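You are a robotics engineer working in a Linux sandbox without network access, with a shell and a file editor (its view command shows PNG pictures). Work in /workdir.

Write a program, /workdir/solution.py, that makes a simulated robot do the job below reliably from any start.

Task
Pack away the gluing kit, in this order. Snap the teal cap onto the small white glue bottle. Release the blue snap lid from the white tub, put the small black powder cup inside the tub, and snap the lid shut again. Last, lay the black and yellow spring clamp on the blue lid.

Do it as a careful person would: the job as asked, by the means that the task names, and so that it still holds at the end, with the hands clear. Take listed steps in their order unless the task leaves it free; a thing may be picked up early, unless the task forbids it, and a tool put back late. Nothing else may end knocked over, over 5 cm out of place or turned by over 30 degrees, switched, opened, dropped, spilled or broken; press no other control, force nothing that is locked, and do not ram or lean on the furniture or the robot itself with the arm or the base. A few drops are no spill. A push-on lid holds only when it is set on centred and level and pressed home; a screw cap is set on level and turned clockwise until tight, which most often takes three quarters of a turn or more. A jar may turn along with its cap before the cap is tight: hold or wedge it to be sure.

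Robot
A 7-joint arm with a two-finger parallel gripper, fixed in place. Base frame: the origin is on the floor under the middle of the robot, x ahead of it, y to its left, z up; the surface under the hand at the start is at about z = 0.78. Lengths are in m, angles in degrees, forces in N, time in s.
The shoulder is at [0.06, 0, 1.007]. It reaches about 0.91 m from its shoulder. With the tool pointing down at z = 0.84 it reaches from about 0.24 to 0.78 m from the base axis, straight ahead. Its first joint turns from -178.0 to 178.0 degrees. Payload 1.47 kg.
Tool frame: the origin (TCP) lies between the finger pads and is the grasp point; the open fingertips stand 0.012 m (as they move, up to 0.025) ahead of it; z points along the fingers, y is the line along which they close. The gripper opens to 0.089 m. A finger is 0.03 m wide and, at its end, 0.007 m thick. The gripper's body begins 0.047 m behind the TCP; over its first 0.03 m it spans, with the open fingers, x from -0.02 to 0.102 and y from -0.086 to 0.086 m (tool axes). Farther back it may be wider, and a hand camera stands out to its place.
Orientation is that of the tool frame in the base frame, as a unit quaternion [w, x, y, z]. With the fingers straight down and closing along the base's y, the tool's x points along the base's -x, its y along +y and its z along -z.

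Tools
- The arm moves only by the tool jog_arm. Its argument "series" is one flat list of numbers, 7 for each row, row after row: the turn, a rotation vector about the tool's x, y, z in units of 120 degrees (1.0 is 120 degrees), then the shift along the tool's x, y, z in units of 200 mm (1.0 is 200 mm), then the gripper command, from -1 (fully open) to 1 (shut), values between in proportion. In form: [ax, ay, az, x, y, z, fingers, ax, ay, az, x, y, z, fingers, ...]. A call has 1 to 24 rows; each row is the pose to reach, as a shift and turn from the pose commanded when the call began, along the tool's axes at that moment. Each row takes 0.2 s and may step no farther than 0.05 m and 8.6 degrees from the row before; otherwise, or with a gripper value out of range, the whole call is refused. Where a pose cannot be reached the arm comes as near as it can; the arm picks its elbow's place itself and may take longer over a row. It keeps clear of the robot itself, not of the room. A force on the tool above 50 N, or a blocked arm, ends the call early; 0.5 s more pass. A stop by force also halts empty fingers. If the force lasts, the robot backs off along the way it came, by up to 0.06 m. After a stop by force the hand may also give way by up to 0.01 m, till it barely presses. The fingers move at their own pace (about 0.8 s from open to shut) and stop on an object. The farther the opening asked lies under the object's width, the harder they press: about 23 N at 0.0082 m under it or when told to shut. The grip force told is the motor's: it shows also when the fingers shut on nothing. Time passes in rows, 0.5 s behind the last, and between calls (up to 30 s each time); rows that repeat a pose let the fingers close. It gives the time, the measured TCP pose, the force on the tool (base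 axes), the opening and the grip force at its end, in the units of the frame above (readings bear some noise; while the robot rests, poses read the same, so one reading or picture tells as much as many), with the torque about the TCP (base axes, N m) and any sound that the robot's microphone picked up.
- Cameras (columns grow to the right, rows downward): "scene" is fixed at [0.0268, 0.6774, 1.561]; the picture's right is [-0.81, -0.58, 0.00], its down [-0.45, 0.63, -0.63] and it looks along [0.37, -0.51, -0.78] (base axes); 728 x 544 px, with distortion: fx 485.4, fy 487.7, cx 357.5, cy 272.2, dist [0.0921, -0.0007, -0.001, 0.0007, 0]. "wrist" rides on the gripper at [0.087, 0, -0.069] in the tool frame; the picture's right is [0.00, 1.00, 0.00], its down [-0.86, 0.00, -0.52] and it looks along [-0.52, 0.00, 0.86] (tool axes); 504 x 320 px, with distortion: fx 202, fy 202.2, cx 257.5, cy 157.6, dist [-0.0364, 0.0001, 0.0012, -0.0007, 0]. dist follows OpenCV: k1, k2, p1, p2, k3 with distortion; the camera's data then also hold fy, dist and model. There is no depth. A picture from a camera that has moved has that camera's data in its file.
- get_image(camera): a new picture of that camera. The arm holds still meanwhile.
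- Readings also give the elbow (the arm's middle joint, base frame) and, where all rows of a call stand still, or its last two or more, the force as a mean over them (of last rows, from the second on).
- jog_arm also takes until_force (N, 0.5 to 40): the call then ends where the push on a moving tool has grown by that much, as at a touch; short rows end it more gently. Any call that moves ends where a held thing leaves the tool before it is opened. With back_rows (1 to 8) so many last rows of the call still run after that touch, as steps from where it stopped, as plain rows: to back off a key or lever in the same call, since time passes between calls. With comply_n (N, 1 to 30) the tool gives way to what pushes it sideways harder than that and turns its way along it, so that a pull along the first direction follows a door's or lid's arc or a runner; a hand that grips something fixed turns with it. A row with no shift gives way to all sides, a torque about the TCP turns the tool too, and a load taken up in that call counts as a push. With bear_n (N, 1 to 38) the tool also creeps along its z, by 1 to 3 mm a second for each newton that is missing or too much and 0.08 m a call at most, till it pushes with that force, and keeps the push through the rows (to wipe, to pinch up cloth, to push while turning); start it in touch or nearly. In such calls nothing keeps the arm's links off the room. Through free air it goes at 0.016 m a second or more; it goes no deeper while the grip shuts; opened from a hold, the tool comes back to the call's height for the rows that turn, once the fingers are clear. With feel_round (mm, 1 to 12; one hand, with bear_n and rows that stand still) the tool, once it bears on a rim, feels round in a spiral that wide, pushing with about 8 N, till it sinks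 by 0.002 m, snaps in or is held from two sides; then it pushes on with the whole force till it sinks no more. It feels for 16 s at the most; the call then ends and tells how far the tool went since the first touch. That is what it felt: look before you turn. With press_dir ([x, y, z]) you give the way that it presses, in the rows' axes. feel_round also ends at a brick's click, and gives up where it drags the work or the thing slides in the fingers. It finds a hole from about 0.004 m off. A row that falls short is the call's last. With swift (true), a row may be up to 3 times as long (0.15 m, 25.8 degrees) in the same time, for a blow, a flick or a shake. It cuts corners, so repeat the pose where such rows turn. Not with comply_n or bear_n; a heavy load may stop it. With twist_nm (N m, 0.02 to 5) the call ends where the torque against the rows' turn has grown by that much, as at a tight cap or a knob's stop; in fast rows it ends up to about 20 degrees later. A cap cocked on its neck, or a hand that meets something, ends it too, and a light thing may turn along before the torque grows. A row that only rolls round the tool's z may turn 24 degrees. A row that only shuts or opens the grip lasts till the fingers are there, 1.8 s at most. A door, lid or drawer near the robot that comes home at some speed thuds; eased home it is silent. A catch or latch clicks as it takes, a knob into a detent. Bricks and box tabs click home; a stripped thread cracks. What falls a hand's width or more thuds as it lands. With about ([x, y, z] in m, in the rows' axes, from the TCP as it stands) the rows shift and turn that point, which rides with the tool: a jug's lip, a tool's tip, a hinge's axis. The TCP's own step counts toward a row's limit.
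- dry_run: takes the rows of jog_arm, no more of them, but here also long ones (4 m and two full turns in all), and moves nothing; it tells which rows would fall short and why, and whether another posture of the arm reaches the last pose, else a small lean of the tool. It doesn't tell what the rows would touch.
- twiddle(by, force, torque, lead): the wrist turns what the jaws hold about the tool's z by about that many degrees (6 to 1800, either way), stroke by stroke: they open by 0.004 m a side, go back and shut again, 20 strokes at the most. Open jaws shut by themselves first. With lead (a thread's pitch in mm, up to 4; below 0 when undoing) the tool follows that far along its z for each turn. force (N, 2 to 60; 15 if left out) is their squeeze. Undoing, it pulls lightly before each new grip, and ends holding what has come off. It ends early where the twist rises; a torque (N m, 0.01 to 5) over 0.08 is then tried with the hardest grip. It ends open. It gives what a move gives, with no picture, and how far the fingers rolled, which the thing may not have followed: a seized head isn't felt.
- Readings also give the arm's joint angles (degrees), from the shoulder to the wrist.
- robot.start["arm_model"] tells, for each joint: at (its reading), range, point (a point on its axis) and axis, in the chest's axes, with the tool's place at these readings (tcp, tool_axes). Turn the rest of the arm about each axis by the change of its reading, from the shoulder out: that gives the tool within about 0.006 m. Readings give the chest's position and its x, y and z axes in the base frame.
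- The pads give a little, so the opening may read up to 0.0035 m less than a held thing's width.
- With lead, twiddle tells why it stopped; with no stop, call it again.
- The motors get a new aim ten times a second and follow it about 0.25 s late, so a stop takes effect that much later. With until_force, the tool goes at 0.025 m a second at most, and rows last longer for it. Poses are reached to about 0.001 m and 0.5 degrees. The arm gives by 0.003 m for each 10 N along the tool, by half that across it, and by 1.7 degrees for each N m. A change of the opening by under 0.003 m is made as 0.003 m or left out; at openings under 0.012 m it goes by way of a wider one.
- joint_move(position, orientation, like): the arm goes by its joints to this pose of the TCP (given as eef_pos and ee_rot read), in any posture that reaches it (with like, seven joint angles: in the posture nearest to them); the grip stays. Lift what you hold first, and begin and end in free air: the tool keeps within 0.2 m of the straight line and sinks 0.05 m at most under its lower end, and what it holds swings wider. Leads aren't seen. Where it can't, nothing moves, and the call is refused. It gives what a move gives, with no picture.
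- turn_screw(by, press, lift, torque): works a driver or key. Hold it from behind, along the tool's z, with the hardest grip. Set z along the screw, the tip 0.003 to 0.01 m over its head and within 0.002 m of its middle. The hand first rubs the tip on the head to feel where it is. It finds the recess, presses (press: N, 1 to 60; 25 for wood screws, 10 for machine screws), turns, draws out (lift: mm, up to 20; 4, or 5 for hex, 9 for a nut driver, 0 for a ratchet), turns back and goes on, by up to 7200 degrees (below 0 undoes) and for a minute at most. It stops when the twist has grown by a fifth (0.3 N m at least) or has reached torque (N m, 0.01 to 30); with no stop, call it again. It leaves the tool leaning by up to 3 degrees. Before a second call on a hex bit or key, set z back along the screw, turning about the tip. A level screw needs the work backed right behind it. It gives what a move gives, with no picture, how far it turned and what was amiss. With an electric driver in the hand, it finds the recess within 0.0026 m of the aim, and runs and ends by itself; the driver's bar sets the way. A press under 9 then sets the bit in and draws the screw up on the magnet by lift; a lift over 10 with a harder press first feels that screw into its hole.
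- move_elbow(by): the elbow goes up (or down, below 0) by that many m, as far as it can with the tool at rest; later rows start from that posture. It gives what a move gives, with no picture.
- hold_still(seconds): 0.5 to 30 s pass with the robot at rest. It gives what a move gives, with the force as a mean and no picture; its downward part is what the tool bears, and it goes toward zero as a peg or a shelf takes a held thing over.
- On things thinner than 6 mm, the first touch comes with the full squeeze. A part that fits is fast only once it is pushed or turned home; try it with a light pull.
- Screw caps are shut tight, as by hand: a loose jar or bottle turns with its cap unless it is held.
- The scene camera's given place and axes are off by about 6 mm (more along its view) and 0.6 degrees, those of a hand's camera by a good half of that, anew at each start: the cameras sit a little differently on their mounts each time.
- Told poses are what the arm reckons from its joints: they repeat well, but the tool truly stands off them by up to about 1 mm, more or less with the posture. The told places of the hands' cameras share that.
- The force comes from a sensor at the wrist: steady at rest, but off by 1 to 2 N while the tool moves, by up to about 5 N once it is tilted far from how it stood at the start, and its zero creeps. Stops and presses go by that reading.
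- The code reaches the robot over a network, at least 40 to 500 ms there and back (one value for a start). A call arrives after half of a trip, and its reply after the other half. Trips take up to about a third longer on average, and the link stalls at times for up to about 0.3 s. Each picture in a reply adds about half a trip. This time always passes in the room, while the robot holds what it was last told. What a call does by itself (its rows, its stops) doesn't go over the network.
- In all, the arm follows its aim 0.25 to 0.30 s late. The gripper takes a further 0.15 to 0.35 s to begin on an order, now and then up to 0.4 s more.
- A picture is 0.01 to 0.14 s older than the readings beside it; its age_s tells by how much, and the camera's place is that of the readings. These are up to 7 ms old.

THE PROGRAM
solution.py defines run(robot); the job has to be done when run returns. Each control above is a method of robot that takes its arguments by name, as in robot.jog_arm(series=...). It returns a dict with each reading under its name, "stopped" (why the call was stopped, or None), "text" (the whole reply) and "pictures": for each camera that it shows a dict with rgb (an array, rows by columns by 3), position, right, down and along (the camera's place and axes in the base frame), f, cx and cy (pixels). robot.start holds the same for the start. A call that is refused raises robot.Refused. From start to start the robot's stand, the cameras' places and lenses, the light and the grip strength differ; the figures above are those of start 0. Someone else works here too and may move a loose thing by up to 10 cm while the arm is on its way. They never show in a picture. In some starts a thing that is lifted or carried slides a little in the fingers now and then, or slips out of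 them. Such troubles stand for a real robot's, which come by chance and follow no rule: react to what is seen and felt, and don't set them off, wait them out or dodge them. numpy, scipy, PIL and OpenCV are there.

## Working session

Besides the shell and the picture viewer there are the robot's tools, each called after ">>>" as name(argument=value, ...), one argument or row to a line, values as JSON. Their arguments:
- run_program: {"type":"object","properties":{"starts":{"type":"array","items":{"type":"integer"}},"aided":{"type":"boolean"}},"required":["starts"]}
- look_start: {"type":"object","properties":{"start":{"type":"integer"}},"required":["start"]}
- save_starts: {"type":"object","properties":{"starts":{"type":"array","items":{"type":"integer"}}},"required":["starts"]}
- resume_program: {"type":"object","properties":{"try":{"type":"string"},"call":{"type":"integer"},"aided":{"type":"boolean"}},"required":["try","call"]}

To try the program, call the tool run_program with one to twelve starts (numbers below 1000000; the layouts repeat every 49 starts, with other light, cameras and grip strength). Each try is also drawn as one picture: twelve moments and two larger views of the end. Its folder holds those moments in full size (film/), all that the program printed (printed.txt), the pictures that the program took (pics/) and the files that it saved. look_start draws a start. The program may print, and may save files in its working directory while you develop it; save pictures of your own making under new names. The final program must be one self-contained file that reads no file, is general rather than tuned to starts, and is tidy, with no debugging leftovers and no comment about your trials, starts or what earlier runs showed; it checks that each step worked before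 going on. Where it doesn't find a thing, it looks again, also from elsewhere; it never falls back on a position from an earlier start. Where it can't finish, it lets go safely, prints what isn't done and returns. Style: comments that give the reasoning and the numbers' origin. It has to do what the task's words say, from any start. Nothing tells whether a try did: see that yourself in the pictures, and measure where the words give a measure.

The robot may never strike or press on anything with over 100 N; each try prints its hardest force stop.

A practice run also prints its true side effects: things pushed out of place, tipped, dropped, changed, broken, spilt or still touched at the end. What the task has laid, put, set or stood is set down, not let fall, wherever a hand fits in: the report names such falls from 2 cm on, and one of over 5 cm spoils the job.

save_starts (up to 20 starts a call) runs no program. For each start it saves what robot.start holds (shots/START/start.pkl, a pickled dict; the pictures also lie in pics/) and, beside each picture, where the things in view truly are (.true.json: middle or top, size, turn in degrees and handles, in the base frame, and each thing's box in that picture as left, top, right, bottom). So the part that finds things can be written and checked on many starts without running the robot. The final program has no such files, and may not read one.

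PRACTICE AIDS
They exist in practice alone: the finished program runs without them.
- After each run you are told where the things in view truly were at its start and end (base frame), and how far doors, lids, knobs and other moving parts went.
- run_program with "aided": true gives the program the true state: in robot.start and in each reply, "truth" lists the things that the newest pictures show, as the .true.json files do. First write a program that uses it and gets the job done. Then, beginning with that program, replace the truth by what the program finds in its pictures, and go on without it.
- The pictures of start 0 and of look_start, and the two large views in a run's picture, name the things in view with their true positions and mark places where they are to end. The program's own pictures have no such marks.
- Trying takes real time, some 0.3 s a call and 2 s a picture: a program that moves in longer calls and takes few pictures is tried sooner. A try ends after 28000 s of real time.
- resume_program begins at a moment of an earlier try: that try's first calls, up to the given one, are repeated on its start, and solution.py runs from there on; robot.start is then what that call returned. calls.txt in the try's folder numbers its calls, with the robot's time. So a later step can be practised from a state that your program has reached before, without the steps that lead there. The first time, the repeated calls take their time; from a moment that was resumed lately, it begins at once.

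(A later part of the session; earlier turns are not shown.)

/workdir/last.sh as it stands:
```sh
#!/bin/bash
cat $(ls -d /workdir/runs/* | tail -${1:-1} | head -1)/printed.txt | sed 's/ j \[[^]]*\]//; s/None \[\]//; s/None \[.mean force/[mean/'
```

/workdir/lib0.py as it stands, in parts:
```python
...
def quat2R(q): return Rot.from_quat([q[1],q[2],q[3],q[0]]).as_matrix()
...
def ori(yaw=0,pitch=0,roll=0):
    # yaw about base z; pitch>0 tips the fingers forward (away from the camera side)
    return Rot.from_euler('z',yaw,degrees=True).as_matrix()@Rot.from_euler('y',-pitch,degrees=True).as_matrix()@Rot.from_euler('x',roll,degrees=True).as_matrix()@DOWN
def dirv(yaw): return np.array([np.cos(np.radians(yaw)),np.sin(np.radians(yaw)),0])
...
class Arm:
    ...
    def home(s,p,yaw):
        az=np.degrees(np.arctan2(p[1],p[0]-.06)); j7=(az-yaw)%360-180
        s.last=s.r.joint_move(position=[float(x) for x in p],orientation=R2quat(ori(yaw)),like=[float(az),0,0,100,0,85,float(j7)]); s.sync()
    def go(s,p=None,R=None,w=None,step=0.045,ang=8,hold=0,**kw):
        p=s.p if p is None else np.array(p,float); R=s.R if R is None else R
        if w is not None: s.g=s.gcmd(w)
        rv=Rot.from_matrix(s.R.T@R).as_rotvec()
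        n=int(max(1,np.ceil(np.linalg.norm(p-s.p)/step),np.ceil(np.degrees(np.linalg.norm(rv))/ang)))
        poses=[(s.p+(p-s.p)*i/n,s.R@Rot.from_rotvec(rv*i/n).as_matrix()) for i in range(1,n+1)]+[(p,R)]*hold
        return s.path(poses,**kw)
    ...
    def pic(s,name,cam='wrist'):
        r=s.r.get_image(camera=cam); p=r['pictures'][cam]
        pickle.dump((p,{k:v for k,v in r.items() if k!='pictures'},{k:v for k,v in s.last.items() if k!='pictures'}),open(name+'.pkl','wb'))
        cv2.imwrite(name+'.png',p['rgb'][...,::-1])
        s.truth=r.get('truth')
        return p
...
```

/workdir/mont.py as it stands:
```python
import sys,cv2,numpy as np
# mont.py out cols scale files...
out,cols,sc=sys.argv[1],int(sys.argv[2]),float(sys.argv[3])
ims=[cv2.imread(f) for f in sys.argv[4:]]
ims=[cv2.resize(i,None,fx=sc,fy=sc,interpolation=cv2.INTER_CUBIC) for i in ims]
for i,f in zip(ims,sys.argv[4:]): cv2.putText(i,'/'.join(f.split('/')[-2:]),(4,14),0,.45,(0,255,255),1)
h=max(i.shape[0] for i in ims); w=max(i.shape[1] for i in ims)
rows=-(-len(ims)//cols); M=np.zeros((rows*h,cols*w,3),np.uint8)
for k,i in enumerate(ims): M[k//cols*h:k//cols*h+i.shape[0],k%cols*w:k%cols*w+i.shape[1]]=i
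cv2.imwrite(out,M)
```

View /workdir/pics/m1.png

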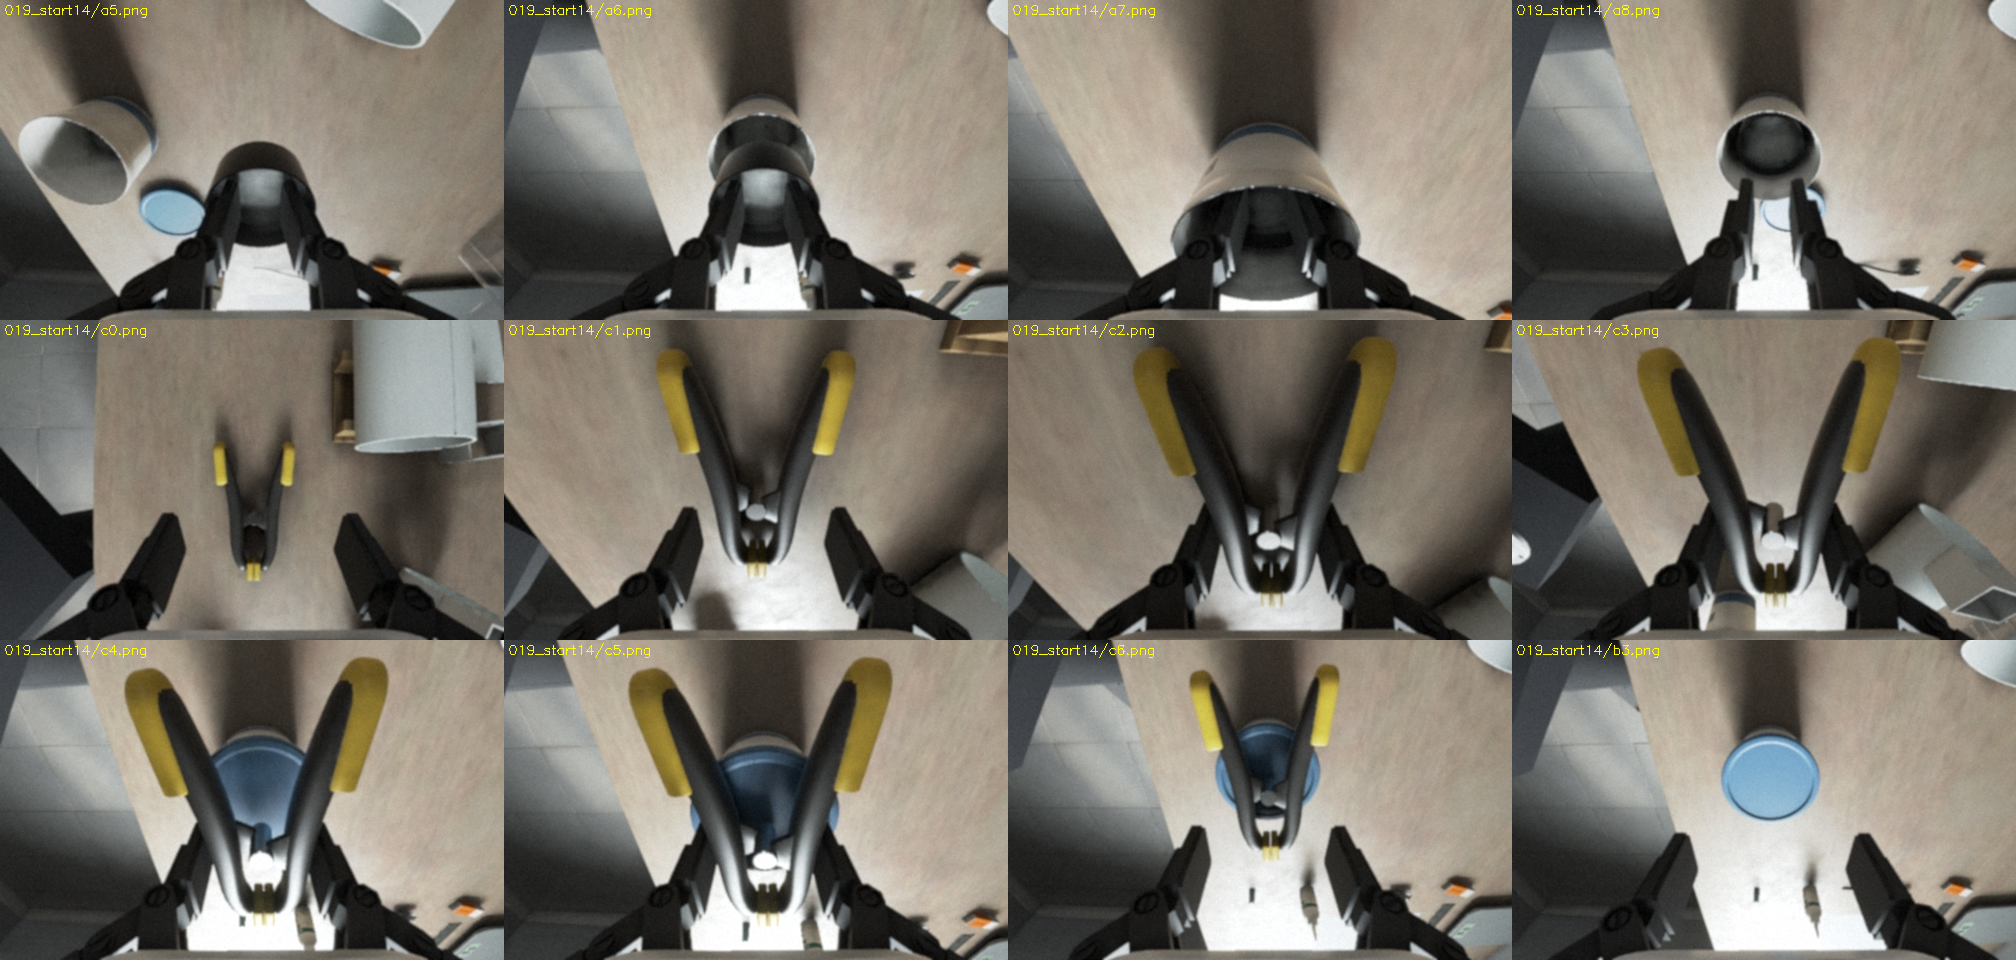

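```bash
cd /workdir; python3 - <<'EOF'
import pickle,json,numpy as np
from lib0 import *
for i in range(0,60,3):
    s=pickle.load(open(f'shots/{i}/start.pkl','rb')); p=np.array(s['eef_pos']); R=quat2R(s['ee_rot']); w=s['pictures']['wrist']; sc=s['pictures']['scene']
    T={t['name']:t for c in('scene','wrist') for t in json.load(open(f'shots/{i}/pics/000_{c}.true.json'))['things']}
    cam=R.T@(np.array(w['position'])-p); al=R.T@np.array(w['along'])
    print(i,p,'az %.0f'%np.degrees(np.arctan2(p[1],p[0])),'tub',T.get('tub lid',{}).get('centre'),'cam',cam.round(4),al.round(3),'f',w['f'],w['cx'],w['cy'],w['rgb'].shape,'sc',np.round(sc['position'],2),sc['f'],s['chest position'],s['joint angles'])
print(s.keys()); print(s['arm_model']); print(w.keys())
EOF
```

```text
0 [0.353  0.2634 1.127 ] az 37 tub [0.474, 0.262, 0.848] cam [ 0.0866  0.0007 -0.0695] [-0.516  0.     0.857] f 202.0 257.5 157.6 (320, 504, 3) sc [0.03 0.68 1.56] 485.4 [-0.0001, 0.0002, 1.0071] [42.1, -15.2, -0.1, 106.4, 0.0, 88.7, -138.1]
3 [0.3874 0.3676 1.1077] az 43 tub [0.403, 0.262, 0.848] cam [ 0.0871 -0.0001 -0.0695] [-0.517  0.001  0.856] f 202.0 257.5 157.6 (320, 504, 3) sc [ 0.72 -0.24  1.48] 672.8 [-0.0, 0.0, 1.007] [47.5, 3.4, 0.9, 89.8, -0.1, 86.8, -131.6]
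6 [0.3307 0.3849 1.1208] az 49 tub [0.438, 0.156, 0.848] cam [ 0.0868 -0.0004 -0.0691] [-0.517  0.002  0.856] f 202.0 257.5 157.6 (320, 504, 3) sc [ 0.59 -0.44  1.47] 672.4 [0.0, -0.0001, 1.0068] [52.5, -0.5, 2.4, 92.3, 0.0, 88.2, -125.2]
9 [0.3472 0.3061 1.1552] az 41 tub [0.438, 0.226, 0.848] cam [ 0.087  -0.0002 -0.0693] [-0.517  0.001  0.856] f 202.0 257.5 157.6 (320, 504, 3) sc [ 0.76 -0.29  1.5 ] 632.0 [-0.0, -0.0001, 1.007] [46.7, -9.0, 0.1, 95.6, 0.0, 93.4, -133.2]
12 [0.3755 0.2913 1.0826] az 38 tub [0.403, 0.191, 0.848] cam [ 0.086  -0.0002 -0.0691] [-0.517 -0.001  0.856] f 202.0 257.5 157.6 (320, 504, 3) sc [0.58 0.69 1.55] 645.7 [-0.0, 0.0002, 1.007] [42.5, -9.5, 0.2, 108.3, 0.0, 81.3, -137.4]
15 [0.4441 0.0112 1.0658] az 1 tub [0.474, 0.262, 0.848] cam [ 0.0864  0.0002 -0.0694] [-0.517  0.     0.856] f 202.0 257.5 157.6 (320, 504, 3) sc [0.87 0.02 1.58] 536.5 [0.0, -0.0, 1.0072] [80.1, -43.1, -54.8, 117.0, -33.9, 91.1, -146.7]
18 [0.4499 0.0616 1.0759] az 8 tub [0.403, 0.262, 0.848] cam [ 0.0865 -0.0004 -0.0694] [-0.517 -0.     0.856] f 202.0 257.5 157.6 (320, 504, 3) sc [0.26 0.89 1.47] 544.8 [-0.0002, -0.0, 1.007] [85.6, -37.9, -55.3, 114.1, -30.4, 89.7, -143.1]
21 [ 0.3912 -0.0216  1.1118] az -3 tub [0.438, 0.156, 0.848] cam [ 0.0862 -0.0003 -0.0694] [-0.517  0.002  0.856] f 202.0 257.5 157.6 (320, 504, 3) sc [-0.06  0.36  1.62] 505.3 [-0.0002, -0.0, 1.007] [79.9, -55.7, -45.0, 115.6, -37.5, 106.4, -141.7]
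24 [0.3474 0.3057 1.1584] az 41 tub [0.438, 0.226, 0.848] cam [ 0.0866 -0.0005 -0.0694] [-0.516  0.     0.856] f 202.0 257.5 157.6 (320, 504, 3) sc [0.89 0.09 1.6 ] 542.4 [0.0001, -0.0001, 1.0071] [46.5, -8.8, 0.2, 94.8, 0.0, 93.9, -133.3]
27 [0.2258 0.4581 1.1067] az 64 tub [0.403, 0.262, 0.848] cam [ 0.0866  0.0002 -0.0692] [-0.517 -0.001  0.856] f 202.0 257.5 157.6 (320, 504, 3) sc [ 1.08 -0.13  1.76] 718.1 [0.0002, 0.0001, 1.0069] [69.3, 2.3, 0.9, 91.4, 0.0, 86.3, -109.9]
30 [0.33   0.1541 1.1584] az 25 tub [0.403, 0.262, 0.848] cam [ 0.0861 -0.0001 -0.0694] [-0.516 -0.001  0.856] f 202.0 257.5 157.6 (320, 504, 3) sc [0.64 0.68 1.61] 692.4 [0.0, -0.0002, 1.0071] [58.5, -31.4, -18.6, 112.2, -9.7, 97.8, -138.9]
33 [0.2165 0.3828 1.1163] az 61 tub [0.403, 0.262, 0.848] cam [ 0.0869  0.0002 -0.069 ] [-0.517  0.     0.856] f 202.0 257.5 157.6 (320, 504, 3) sc [ 0.56 -0.25  1.56] 645.0 [0.0001, 0.0001, 1.007] [67.1, -11.8, 0.6, 105.0, 0.1, 86.8, -112.4]
36 [0.4484 0.2015 1.0946] az 24 tub [0.438, 0.226, 0.848] cam [ 0.0873 -0.0004 -0.0691] [-0.517 -0.001  0.856] f 202.0 257.5 157.6 (320, 504, 3) sc [0.95 0.46 1.48] 668.4 [0.0001, 0.0001, 1.007] [39.2, -8.0, -10.8, 104.5, -1.5, 83.3, -151.3]
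39 [0.4252 0.182  1.0614] az 23 tub [0.438, 0.226, 0.848] cam [ 0.0868  0.0004 -0.0692] [-0.517  0.002  0.856] f 202.0 257.5 157.6 (320, 504, 3) sc [0.75 0.54 1.6 ] 651.3 [-0.0001, -0.0002, 1.0071] [78.5, -20.3, -43.8, 115.5, -14.2, 79.7, -140.9]
42 [0.3703 0.3844 1.1284] az 46 tub [0.438, 0.226, 0.848] cam [ 0.0866 -0.0005 -0.0694] [-0.517  0.     0.856] f 202.0 257.5 157.6 (320, 504, 3) sc [ 0.83 -0.17  1.51] 590.7 [-0.0001, 0.0001, 1.007] [51.0, 4.7, 0.1, 84.8, 0.0, 90.6, -128.9]
45 [0.3674 0.3876 1.1199] az 47 tub [0.438, 0.226, 0.848] cam [ 0.0866 -0.0006 -0.0689] [-0.517  0.002  0.856] f 202.0 257.5 157.6 (320, 504, 3) sc [-0.2   0.67  1.35] 549.5 [0.0, -0.0002, 1.0072] [51.3, 4.4, 0.2, 86.6, 0.0, 89.0, -128.5]
48 [0.2086 0.3104 1.1299] az 56 tub [0.438, 0.226, 0.848] cam [ 0.0864 -0.0003 -0.0694] [-0.517 -0.     0.856] f 202.0 257.5 157.6 (320, 504, 3) sc [ 0.83 -0.01  1.6 ] 515.7 [-0.0, -0.0, 1.0069] [63.6, -24.4, 0.6, 113.7, 0.2, 90.7, -115.9]
51 [0.4371 0.2105 1.101 ] az 26 tub [0.403, 0.191, 0.848] cam [ 0.0866 -0.0001 -0.0696] [-0.515 -0.001  0.857] f 202.0 257.5 157.6 (320, 504, 3) sc [-0.31  0.41  1.42] 608.5 [0.0, -0.0, 1.0072] [42.2, -9.0, -11.8, 104.4, -1.9, 84.3, -149.3]
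54 [ 0.3861 -0.0655  1.1472] az -10 tub [0.474, 0.262, 0.848] cam [ 0.0863  0.0004 -0.0694] [-0.517 -0.001  0.856] f 202.0 257.5 157.6 (320, 504, 3) sc [0.02 0.84 1.43] 498.1 [0.0002, 0.0001, 1.007] [-35.4, -27.4, 16.7, 111.8, 7.6, 94.4, 160.1]
57 [0.1818 0.4919 1.1204] az 70 tub [0.403, 0.262, 0.848] cam [ 0.0867 -0.0004 -0.0694] [-0.518  0.002  0.855] f 202.0 257.5 157.6 (320, 504, 3) sc [0.86 0.32 1.58] 579.2 [-0.0001, -0.0001, 1.007] [75.6, 7.1, 0.5, 83.2, 0.0, 89.8, -103.9]
dict_keys(['stopped', 'text', 'time_s', 'eef_pos', 'ee_rot', 'wrist_force', 'torque', 'grip_width', 'grasp_force', 'joint angles', 'elbow', 'chest position', 'chest axes', 'pictures', 'arm_model'])
{'at': [75.62, 7.08, 0.49, 83.15, -0.04, 89.84, -103.95], 'range': [[-175.0, 175.0], [-116.0, 118.0], [-175.0, 175.0], [-3.0, 181.0], [-175.0, 175.0], [-95.0, 178.0], [-175.0, 175.0]], 'point': [[0.06, 0.0, 0.0], [0.06, 0.0, 0.0], [0.069, 0.035, 0.2908], [0.0815, 0.0855, 0.2843], [0.1639, 0.4183, 0.3604], [0.1639, 0.4183, 0.3604], [0.1821, 0.492, 0.2633]], 'axis': [[0.0, 0.0, 1.0], [-0.9687, 0.2484, 0.0], [0.0306, 0.1193, 0.9924], [-0.9707, 0.2402, 0.001], [0.2402, 0.9707, -0.004], [-0.9707, 0.2402, 0.0004], [-0.0007, -0.0011, -1.0]], 'slides': [False, False, False, False, False, False, False], 'tcp': [0.182, 0.4918, 0.1135], 'tool_axes': [[-1.0, -0.0009, 0.0007], [-0.0009, 1.0, -0.0011], [-0.0007, -0.0011, -1.0]]}
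dict_keys(['position', 'right', 'down', 'along', 'f', 'cx', 'cy', 'fy', 'dist', 'model', 'age_s', 'rgb'])
```

```bash
cd /workdir; cat lib0.py > solution.py; cat >> solution.py <<'EOF'
def tr(a,n):
    for t in a.last['truth']:
        if t['name']==n: return np.array(t['centre'])
def run(robot):
    a=Arm(robot); tub=tr(a,'tub lid')*[1,1,0]; az=np.degrees(np.arctan2(tub[1],tub[0]-.06)); print(tub,az)
    for k,rel_ in enumerate((-110,-90,-70,-50,-30,0,30,50,70,90,110)):
        d=dirv(az+rel_); y=az+rel_+180
        a.home(tub+Z*1.0,y)
        ser=[]
        for p,pi in ((tub-d*.04+Z*.97,-39),(tub-d*.09+Z*.94,-78),(tub-d*.09+Z*.825,-78),(tub-d*.015+Z*.825,-78),(tub-d*.015+Z*.825,-63)):
            R=ori(y,pi); ser+=list(np.degrees(Rot.from_matrix(a.R.T@R).as_rotvec())/120)+list(a.R.T@(p-a.p)/.2)+[-1]
        r=robot.dry_run(series=[float(x) for x in ser]); print(rel_,{k:v for k,v in r.items() if k in('text','stopped')} , list(r.keys()) if k==0 else '')
        try:
            a.go(tub-d*.09+Z*.96,ori(y,-78)); print('   ',a.last['joint angles'],a.last['elbow'],a.last['time_s']); 
            a.go(tub-d*.015+Z*.93,ori(y,-78)); print('   ',a.last['joint angles'],a.last['elbow']); a.pic('s%d'%k,'scene')
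            a.go(tub+Z*1.0,ori(y))
        except RuntimeError as e: a.go(a.p+Z*.05)
EOF
```

```text
(no output)
```

>>> run_program(
  starts=[12],
  aided=true,
)

```text
start 12: the program ran to its end; ended at 102 s after 64 calls; force stops 0; side effects: none; picture: runs/020_start12/film.png
truly, at the start (base frame, m): instant glue bottle middle [0.643, 0.064, 0.823], turned -45.0 degrees; soda tub middle [0.403, 0.191, 0.815], turned -45.0 degrees; small powder cup middle [0.509, 0.297, 0.796], turned -45.0 degrees; spring clamp middle [0.25, 0.46, 0.792], turned -45.0 degrees; tub lid middle [0.403, 0.191, 0.848], turned -45.0 degrees; pipe lamp body middle [0.458, 0.473, 0.836], turned -69.0 degrees; marked pipe middle [0.24, 0.636, 0.848], turned -45.0 degrees
truly, at the end (base frame, m): instant glue bottle middle [0.643, 0.064, 0.823], turned -45.0 degrees; soda tub middle [0.403, 0.191, 0.815], turned -45.0 degrees; small powder cup middle [0.509, 0.297, 0.796], turned -45.0 degrees; spring clamp middle [0.25, 0.46, 0.792], turned -45.0 degrees; tub lid middle [0.403, 0.191, 0.848], turned -45.0 degrees; glue cap middle [0.573, -0.007, 0.794], turned -45.0 degrees; pipe lamp body middle [0.458, 0.473, 0.836], turned -69.0 degrees; teaspoon middle [0.739, 0.152, 0.787], turned 37.0 degrees
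opped': None, 'text': 'every row is in reach'} 
    [21.9, 17.0, 59.8, 130.7, -65.9, 109.8, 151.3] [0.146, 0.0839, 1.2791] 26.5
    [14.2, 14.4, 55.2, 137.6, -73.6, 99.7, 151.1] [0.148, 0.0671, 1.2829]
-50 {'stopped': None, 'text': 'every row is in reach'} 
    [18.7, -23.3, 62.4, 155.4, -61.5, 70.3, 138.3] [-0.0429, 0.0138, 1.286] 36.3
    [3.7, -12.2, 62.1, 155.6, -81.2, 68.2, 148.0] [0.0191, 0.044, 1.299]
-30 {'stopped': None, 'text': 'every row is in reach'} 
    [50.9, -43.8, 29.6, 176.9, -79.0, 55.9, 135.0] [-0.0671, -0.116, 1.2499] 44.9
    [32.9, -23.1, 24.7, 169.3, -109.2, 55.0, 153.1] [-0.011, -0.0199, 1.2949]
0 {'stopped': None, 'text': "would fall short: row 2, 3, 4, 5 (row 2: the arm would meet the robot's body; short by 0.024 m and 16.0 degrees; another posture of the arm reaches the last pose)"} 
FELL SHORT [0.32436914 0.1472143  0.96      ] time_s: 55.8
eef_pos: [0.3382, 0.1553, 0.967]
ee_rot: [-0.131, 0.819, 0.214, 0.516]
wrist_force: [1.5, 1.2, -4.4]
torque: [0.2, -0.41, -0.04]
grip_width: 0.0888
grasp_force: 0.0
joint angles: [35.5, -64.6, -41.3, 180.1, -128.0, 6.0, 89.2]
elbow: [-0.121, -0.1719, 1.168]
out of reach, approached as far as the arm can: row 9 (row 9: the arm would meet the robot's body; short by 0.007 m and 6.0 degrees)
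joints allow a turn about the tool's z of: [0.0, -340.0]
chest position: [-0.0, 0.0003, 1.007]
chest axes: [[1.0, 0.0, 0.0], [0.0, 1.0, 0.0], [0.0, 0.0, 1.0]]
30 {'stopped': None, 'text': 'every row is in reach'} 
    [35.6, -91.7, -107.3, 181.1, -49.4, 25.9, -60.0] [-0.1479, -0.2108, 0.983] 63.4
    [82.4, -68.0, -111.5, 173.5, -52.9, -19.5, -50.2] [0.071, -0.283, 1.0989]
50 {'stopped': None, 'text': 'every row is in reach'} 
    [55.1, -48.0, -77.3, 157.7, 42.3, 51.2, -124.3] [-0.0181, -0.2009, 1.2121] 71.7
    [76.0, -51.1, -82.3, 159.0, 55.0, 33.5, -133.7] [0.056, -0.23, 1.196]
70 {'stopped': None, 'text': 'every row is in reach'} 
    [31.1, 14.8, -54.0, 130.7, 64.6, 107.5, -150.0] [0.1712, 0.0178, 1.282] 79.7
    [39.7, 13.3, -50.7, 137.9, 73.1, 98.6, -151.3] [0.1629, 0.0321, 1.2852]
90 {'stopped': None, 'text': 'every row is in reach'} 
    [12.9, 28.6, -30.8, 107.1, 57.2, 119.1, -151.5] [0.241, 0.0139, 1.2428] 87.5
    [21.7, 23.7, -30.0, 119.6, 60.8, 109.1, -152.5] [0.2181, 0.035, 1.2572]
110 {'stopped': None, 'text': 'every row is in reach'} 
    [10.8, 42.6, -22.7, 82.0, 51.1, 130.9, -151.1] [0.2939, 0.0241, 1.1899] 96.0
    [17.9, 34.6, -21.6, 100.2, 50.1, 119.7, -154.9] [0.2618, 0.0451, 1.2209]
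```

```bash
cd /workdir; ./last.sh | cut -c1-450; d=$(ls -d runs/* | tail -1); python3 mont.py pics/m1.png 4 .65 $(ls -v $d/s*.png)
```

```text
[0.403 0.191 0.   ] 29.11130450561781
-110 {'stopped': None, 'text': 'every row is in reach'} ['stopped', 'text', 'every row is in reach', 'truth', 'pictures']
    [47.3, 43.0, 23.4, 81.9, -51.2, 131.2, 151.7] [0.2038, 0.1869, 1.1881] 8.4
    [39.5, 34.3, 22.5, 100.8, -50.6, 119.7, 155.1] [0.2059, 0.146, 1.2221]
-90 {'stopped': None, 'text': 'every row is in reach'} 
    [42.5, 29.5, 34.1, 107.0, -58.0, 120.3, 152.3] [0.1739, 0.1451, 1.24] 17.0
    [35.2, 24.1, 31.7, 119.3, -61.2, 109.7, 152.8] [0.1751, 0.1149, 1.2559]
-70 {'stopped': None, 'text': 'every row is in reach'} 
    [21.9, 17.0, 59.8, 130.7, -65.9, 109.8, 151.3] [0.146, 0.0839, 1.2791] 26.5
    [14.2, 14.4, 55.2, 137.6, -73.6, 99.7, 151.1] [0.148, 0.0671, 1.2829]
-50 {'stopped': None, 'text': 'every row is in reach'} 
    [18.7, -23.3, 62.4, 155.4, -61.5, 70.3, 138.3] [-0.0429, 0.0138, 1.286] 36.3
    [3.7, -12.2, 62.1, 155.6, -81.2, 68.2, 148.0] [0.0191, 0.044, 1.299]
-30 {'stopped': None, 'text': 'every row is in reach'} 
    [50.9, -43.8, 29.6, 176.9, -79.0, 55.9, 135.0] [-0.0671, -0.116, 1.2499] 44.9
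    [32.9, -23.1, 24.7, 169.3, -109.2, 55.0, 153.1] [-0.011, -0.0199, 1.2949]
0 {'stopped': None, 'text': "would fall short: row 2, 3, 4, 5 (row 2: the arm would meet the robot's body; short by 0.024 m and 16.0 degrees; another posture of the arm reaches the last pose)"} 
FELL SHORT [0.32436914 0.1472143  0.96      ] time_s: 55.8
eef_pos: [0.3382, 0.1553, 0.967]
ee_rot: [-0.131, 0.819, 0.214, 0.516]
wrist_force: [1.5, 1.2, -4.4]
torque: [0.2, -0.41, -0.04]
grip_width: 0.0888
grasp_force: 0.0
joint angles: [35.5, -64.6, -41.3, 180.1, -128.0, 6.0, 89.2]
elbow: [-0.121, -0.1719, 1.168]
out of reach, approached as far as the arm can: row 9 (row 9: the arm would meet the robot's body; short by 0.007 m and 6.0 degrees)
joints allow a turn about the tool's z of: [0.0, -340.0]
chest position: [-0.0, 0.0003, 1.007]
chest axes: [[1.0, 0.0, 0.0], [0.0, 1.0, 0.0], [0.0, 0.0, 1.0]]
30 {'stopped': None, 'text': 'every row is in reach'} 
    [35.6, -91.7, -107.3, 181.1, -49.4, 25.9, -60.0] [-0.1479, -0.2108, 0.983] 63.4
    [82.4, -68.0, -111.5, 173.5, -52.9, -19.5, -50.2] [0.071, -0.283, 1.0989]
50 {'stopped': None, 'text': 'every row is in reach'} 
    [55.1, -48.0, -77.3, 157.7, 42.3, 51.2, -124.3] [-0.0181, -0.2009, 1.2121] 71.7
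    [76.0, -51.1, -82.3, 159.0, 55.0, 33.5, -133.7] [0.056, -0.23, 1.196]
70 {'stopped': None, 'text': 'every row is in reach'} 
    [31.1, 14.8, -54.0, 130.7, 64.6, 107.5, -150.0] [0.1712, 0.0178, 1.282] 79.7
    [39.7, 13.3, -50.7, 137.9, 73.1, 98.6, -151.3] [0.1629, 0.0321, 1.2852]
90 {'stopped': None, 'text': 'every row is in reach'} 
    [12.9, 28.6, -30.8, 107.1, 57.2, 119.1, -151.5] [0.241, 0.0139, 1.2428] 87.5
    [21.7, 23.7, -30.0, 119.6, 60.8, 109.1, -152.5] [0.2181, 0.035, 1.2572]
110 {'stopped': None, 'text': 'every row is in reach'} 
    [10.8, 42.6, -22.7, 82.0, 51.1, 130.9, -151.1] [0.2939, 0.0241, 1.1899] 96.0
    [17.9, 34.6, -21.6, 100.2, 50.1, 119.7, -154.9] [0.2618, 0.0451, 1.2209]
```

View /workdir/pics/m1.png

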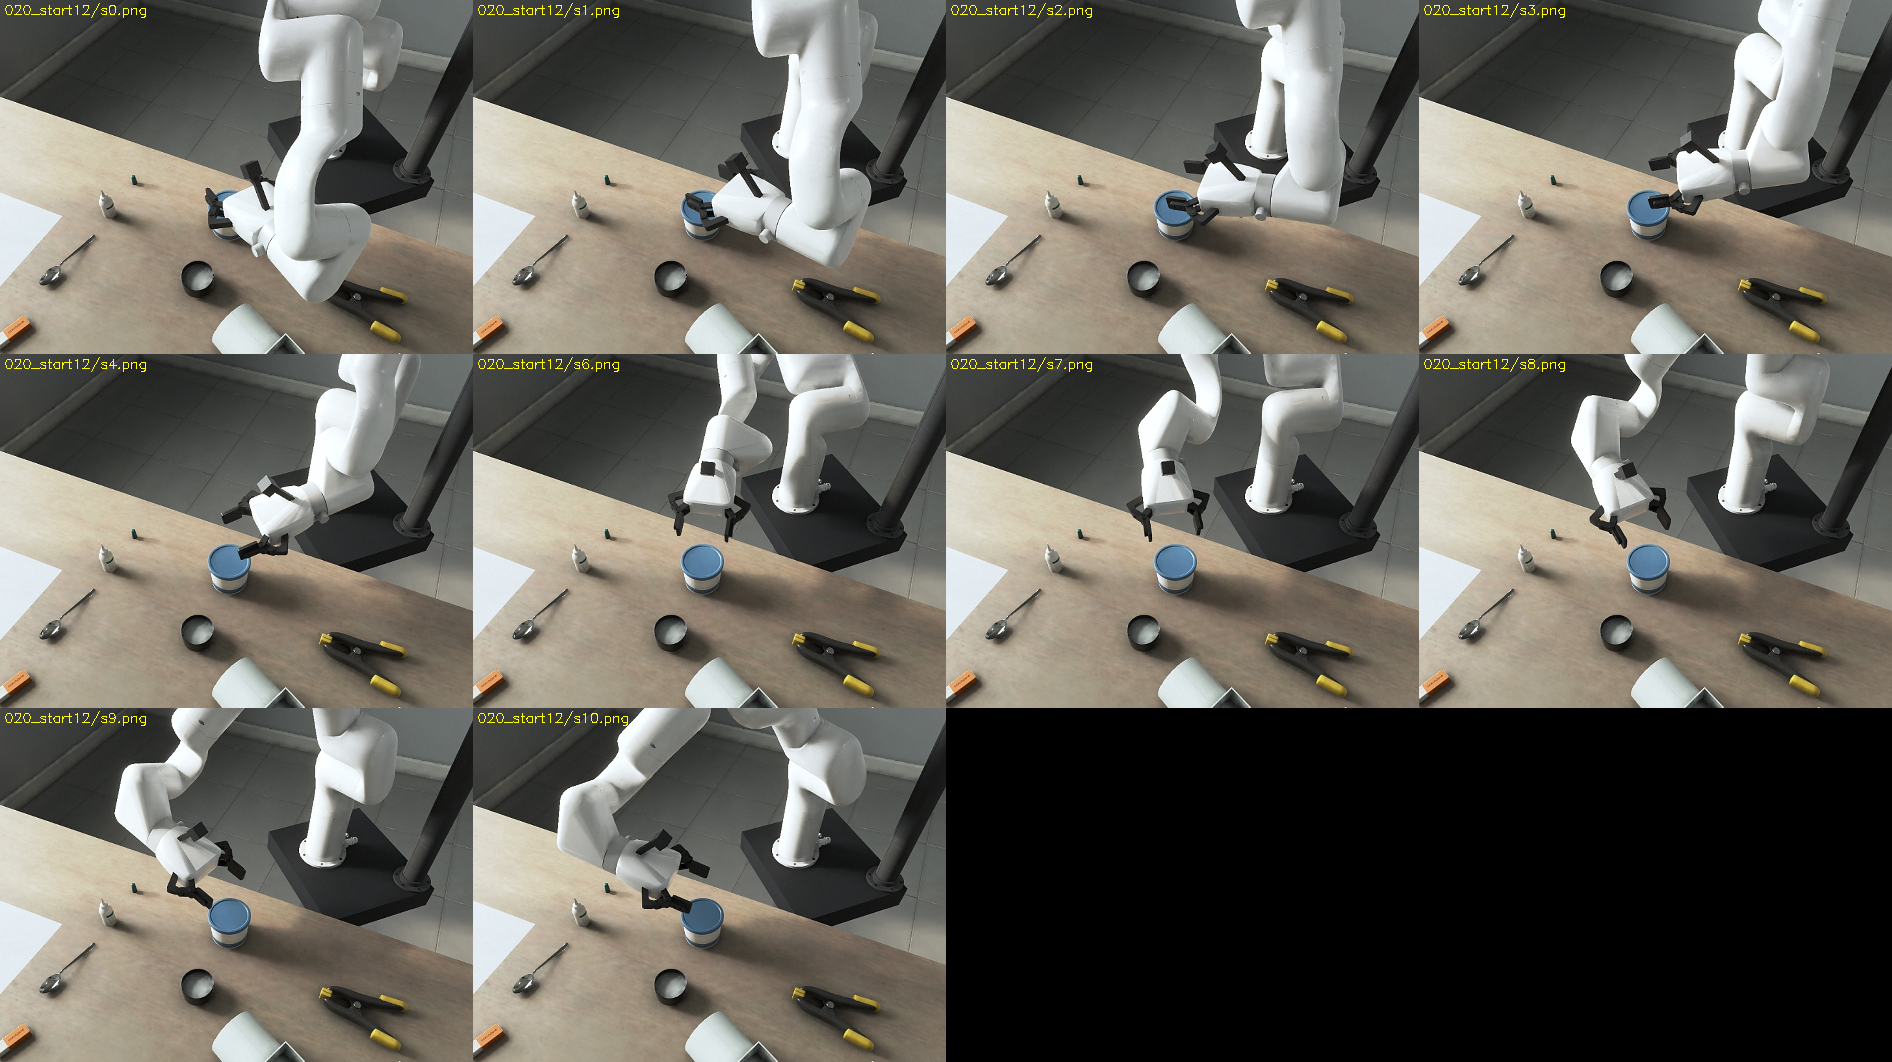

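```bash
cd /workdir; ls runs/019_start14/pics | head -8; cat runs/019_start14/pics/$(ls runs/019_start14/pics | grep json | tail -1); df -h . | tail -1; python3 - <<'EOF'
import pickle
p,r,l=pickle.load(open('/workdir/runs/019_start14/c1.pkl','rb'))
print({k:v for k,v in p.items() if k!='rgb'}); print({k:(v if k!='truth' else len(v)) for k,v in r.items()}); print(l['text'])
EOF
python3 mont.py pics/m1.png 3 1.3 runs/013_start14/c{0,1,3,4,5,8}.png
```

```text
055_wrist.json
055_wrist.png
063_wrist.json
063_wrist.png
068_wrist.json
068_wrist.png
071_wrist.json
071_wrist.png
{"position": [0.3882, 0.2839, 1.0081], "right": [0.7088, 0.7054, 0.0013], "down": [0.603, -0.607, 0.5176], "along": [0.3659, -0.3661, -0.8556], "f": 202.0, "cx": 257.5, "cy": 157.6, "fy": 202.2, "dist": [-0.0364, 0.0001, 0.0012, -0.0007, 0], "model": "radial", "age_s": 0.041}/dev/vda        252G  1.8G   80G   3% /
{'position': array([0.2192, 0.5372, 0.8995]), 'right': array([ 0.7047,  0.7095, -0.0014]), 'down': array([ 0.607 , -0.6018,  0.519 ]), 'along': array([ 0.3674, -0.3665, -0.8548]), 'f': 202.0, 'cx': 257.5, 'cy': 157.6, 'fy': 202.2, 'dist': array([-0.0364,  0.0001,  0.0012, -0.0007,  0.    ]), 'model': 'radial', 'age_s': 0.028}
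{'stopped': None, 'text': 'taken', 'taken': '', 'truth': 12}
time_s: 112.8
eef_pos: [0.2804, 0.4762, 0.8303]
ee_rot: [0.0, 0.38, 0.925, -0.001]
wrist_force: [-0.3, 0.1, 0.5]
torque: [0.0, -0.05, -0.01]
grip_width: 0.0748
grasp_force: 0.1
joint angles: [72.1, 20.5, -7.4, 114.4, 3.6, 45.4, -72.6]
elbow: [0.113, 0.142, 1.263]
joints allow a turn about the tool's z of: [270.0, -110.0]
chest position: [-0.0, 0.0002, 1.0068]
chest axes: [[1.0, 0.0, 0.0], [0.0, 1.0, 0.0], [0.0, 0.0, 1.0]]
```

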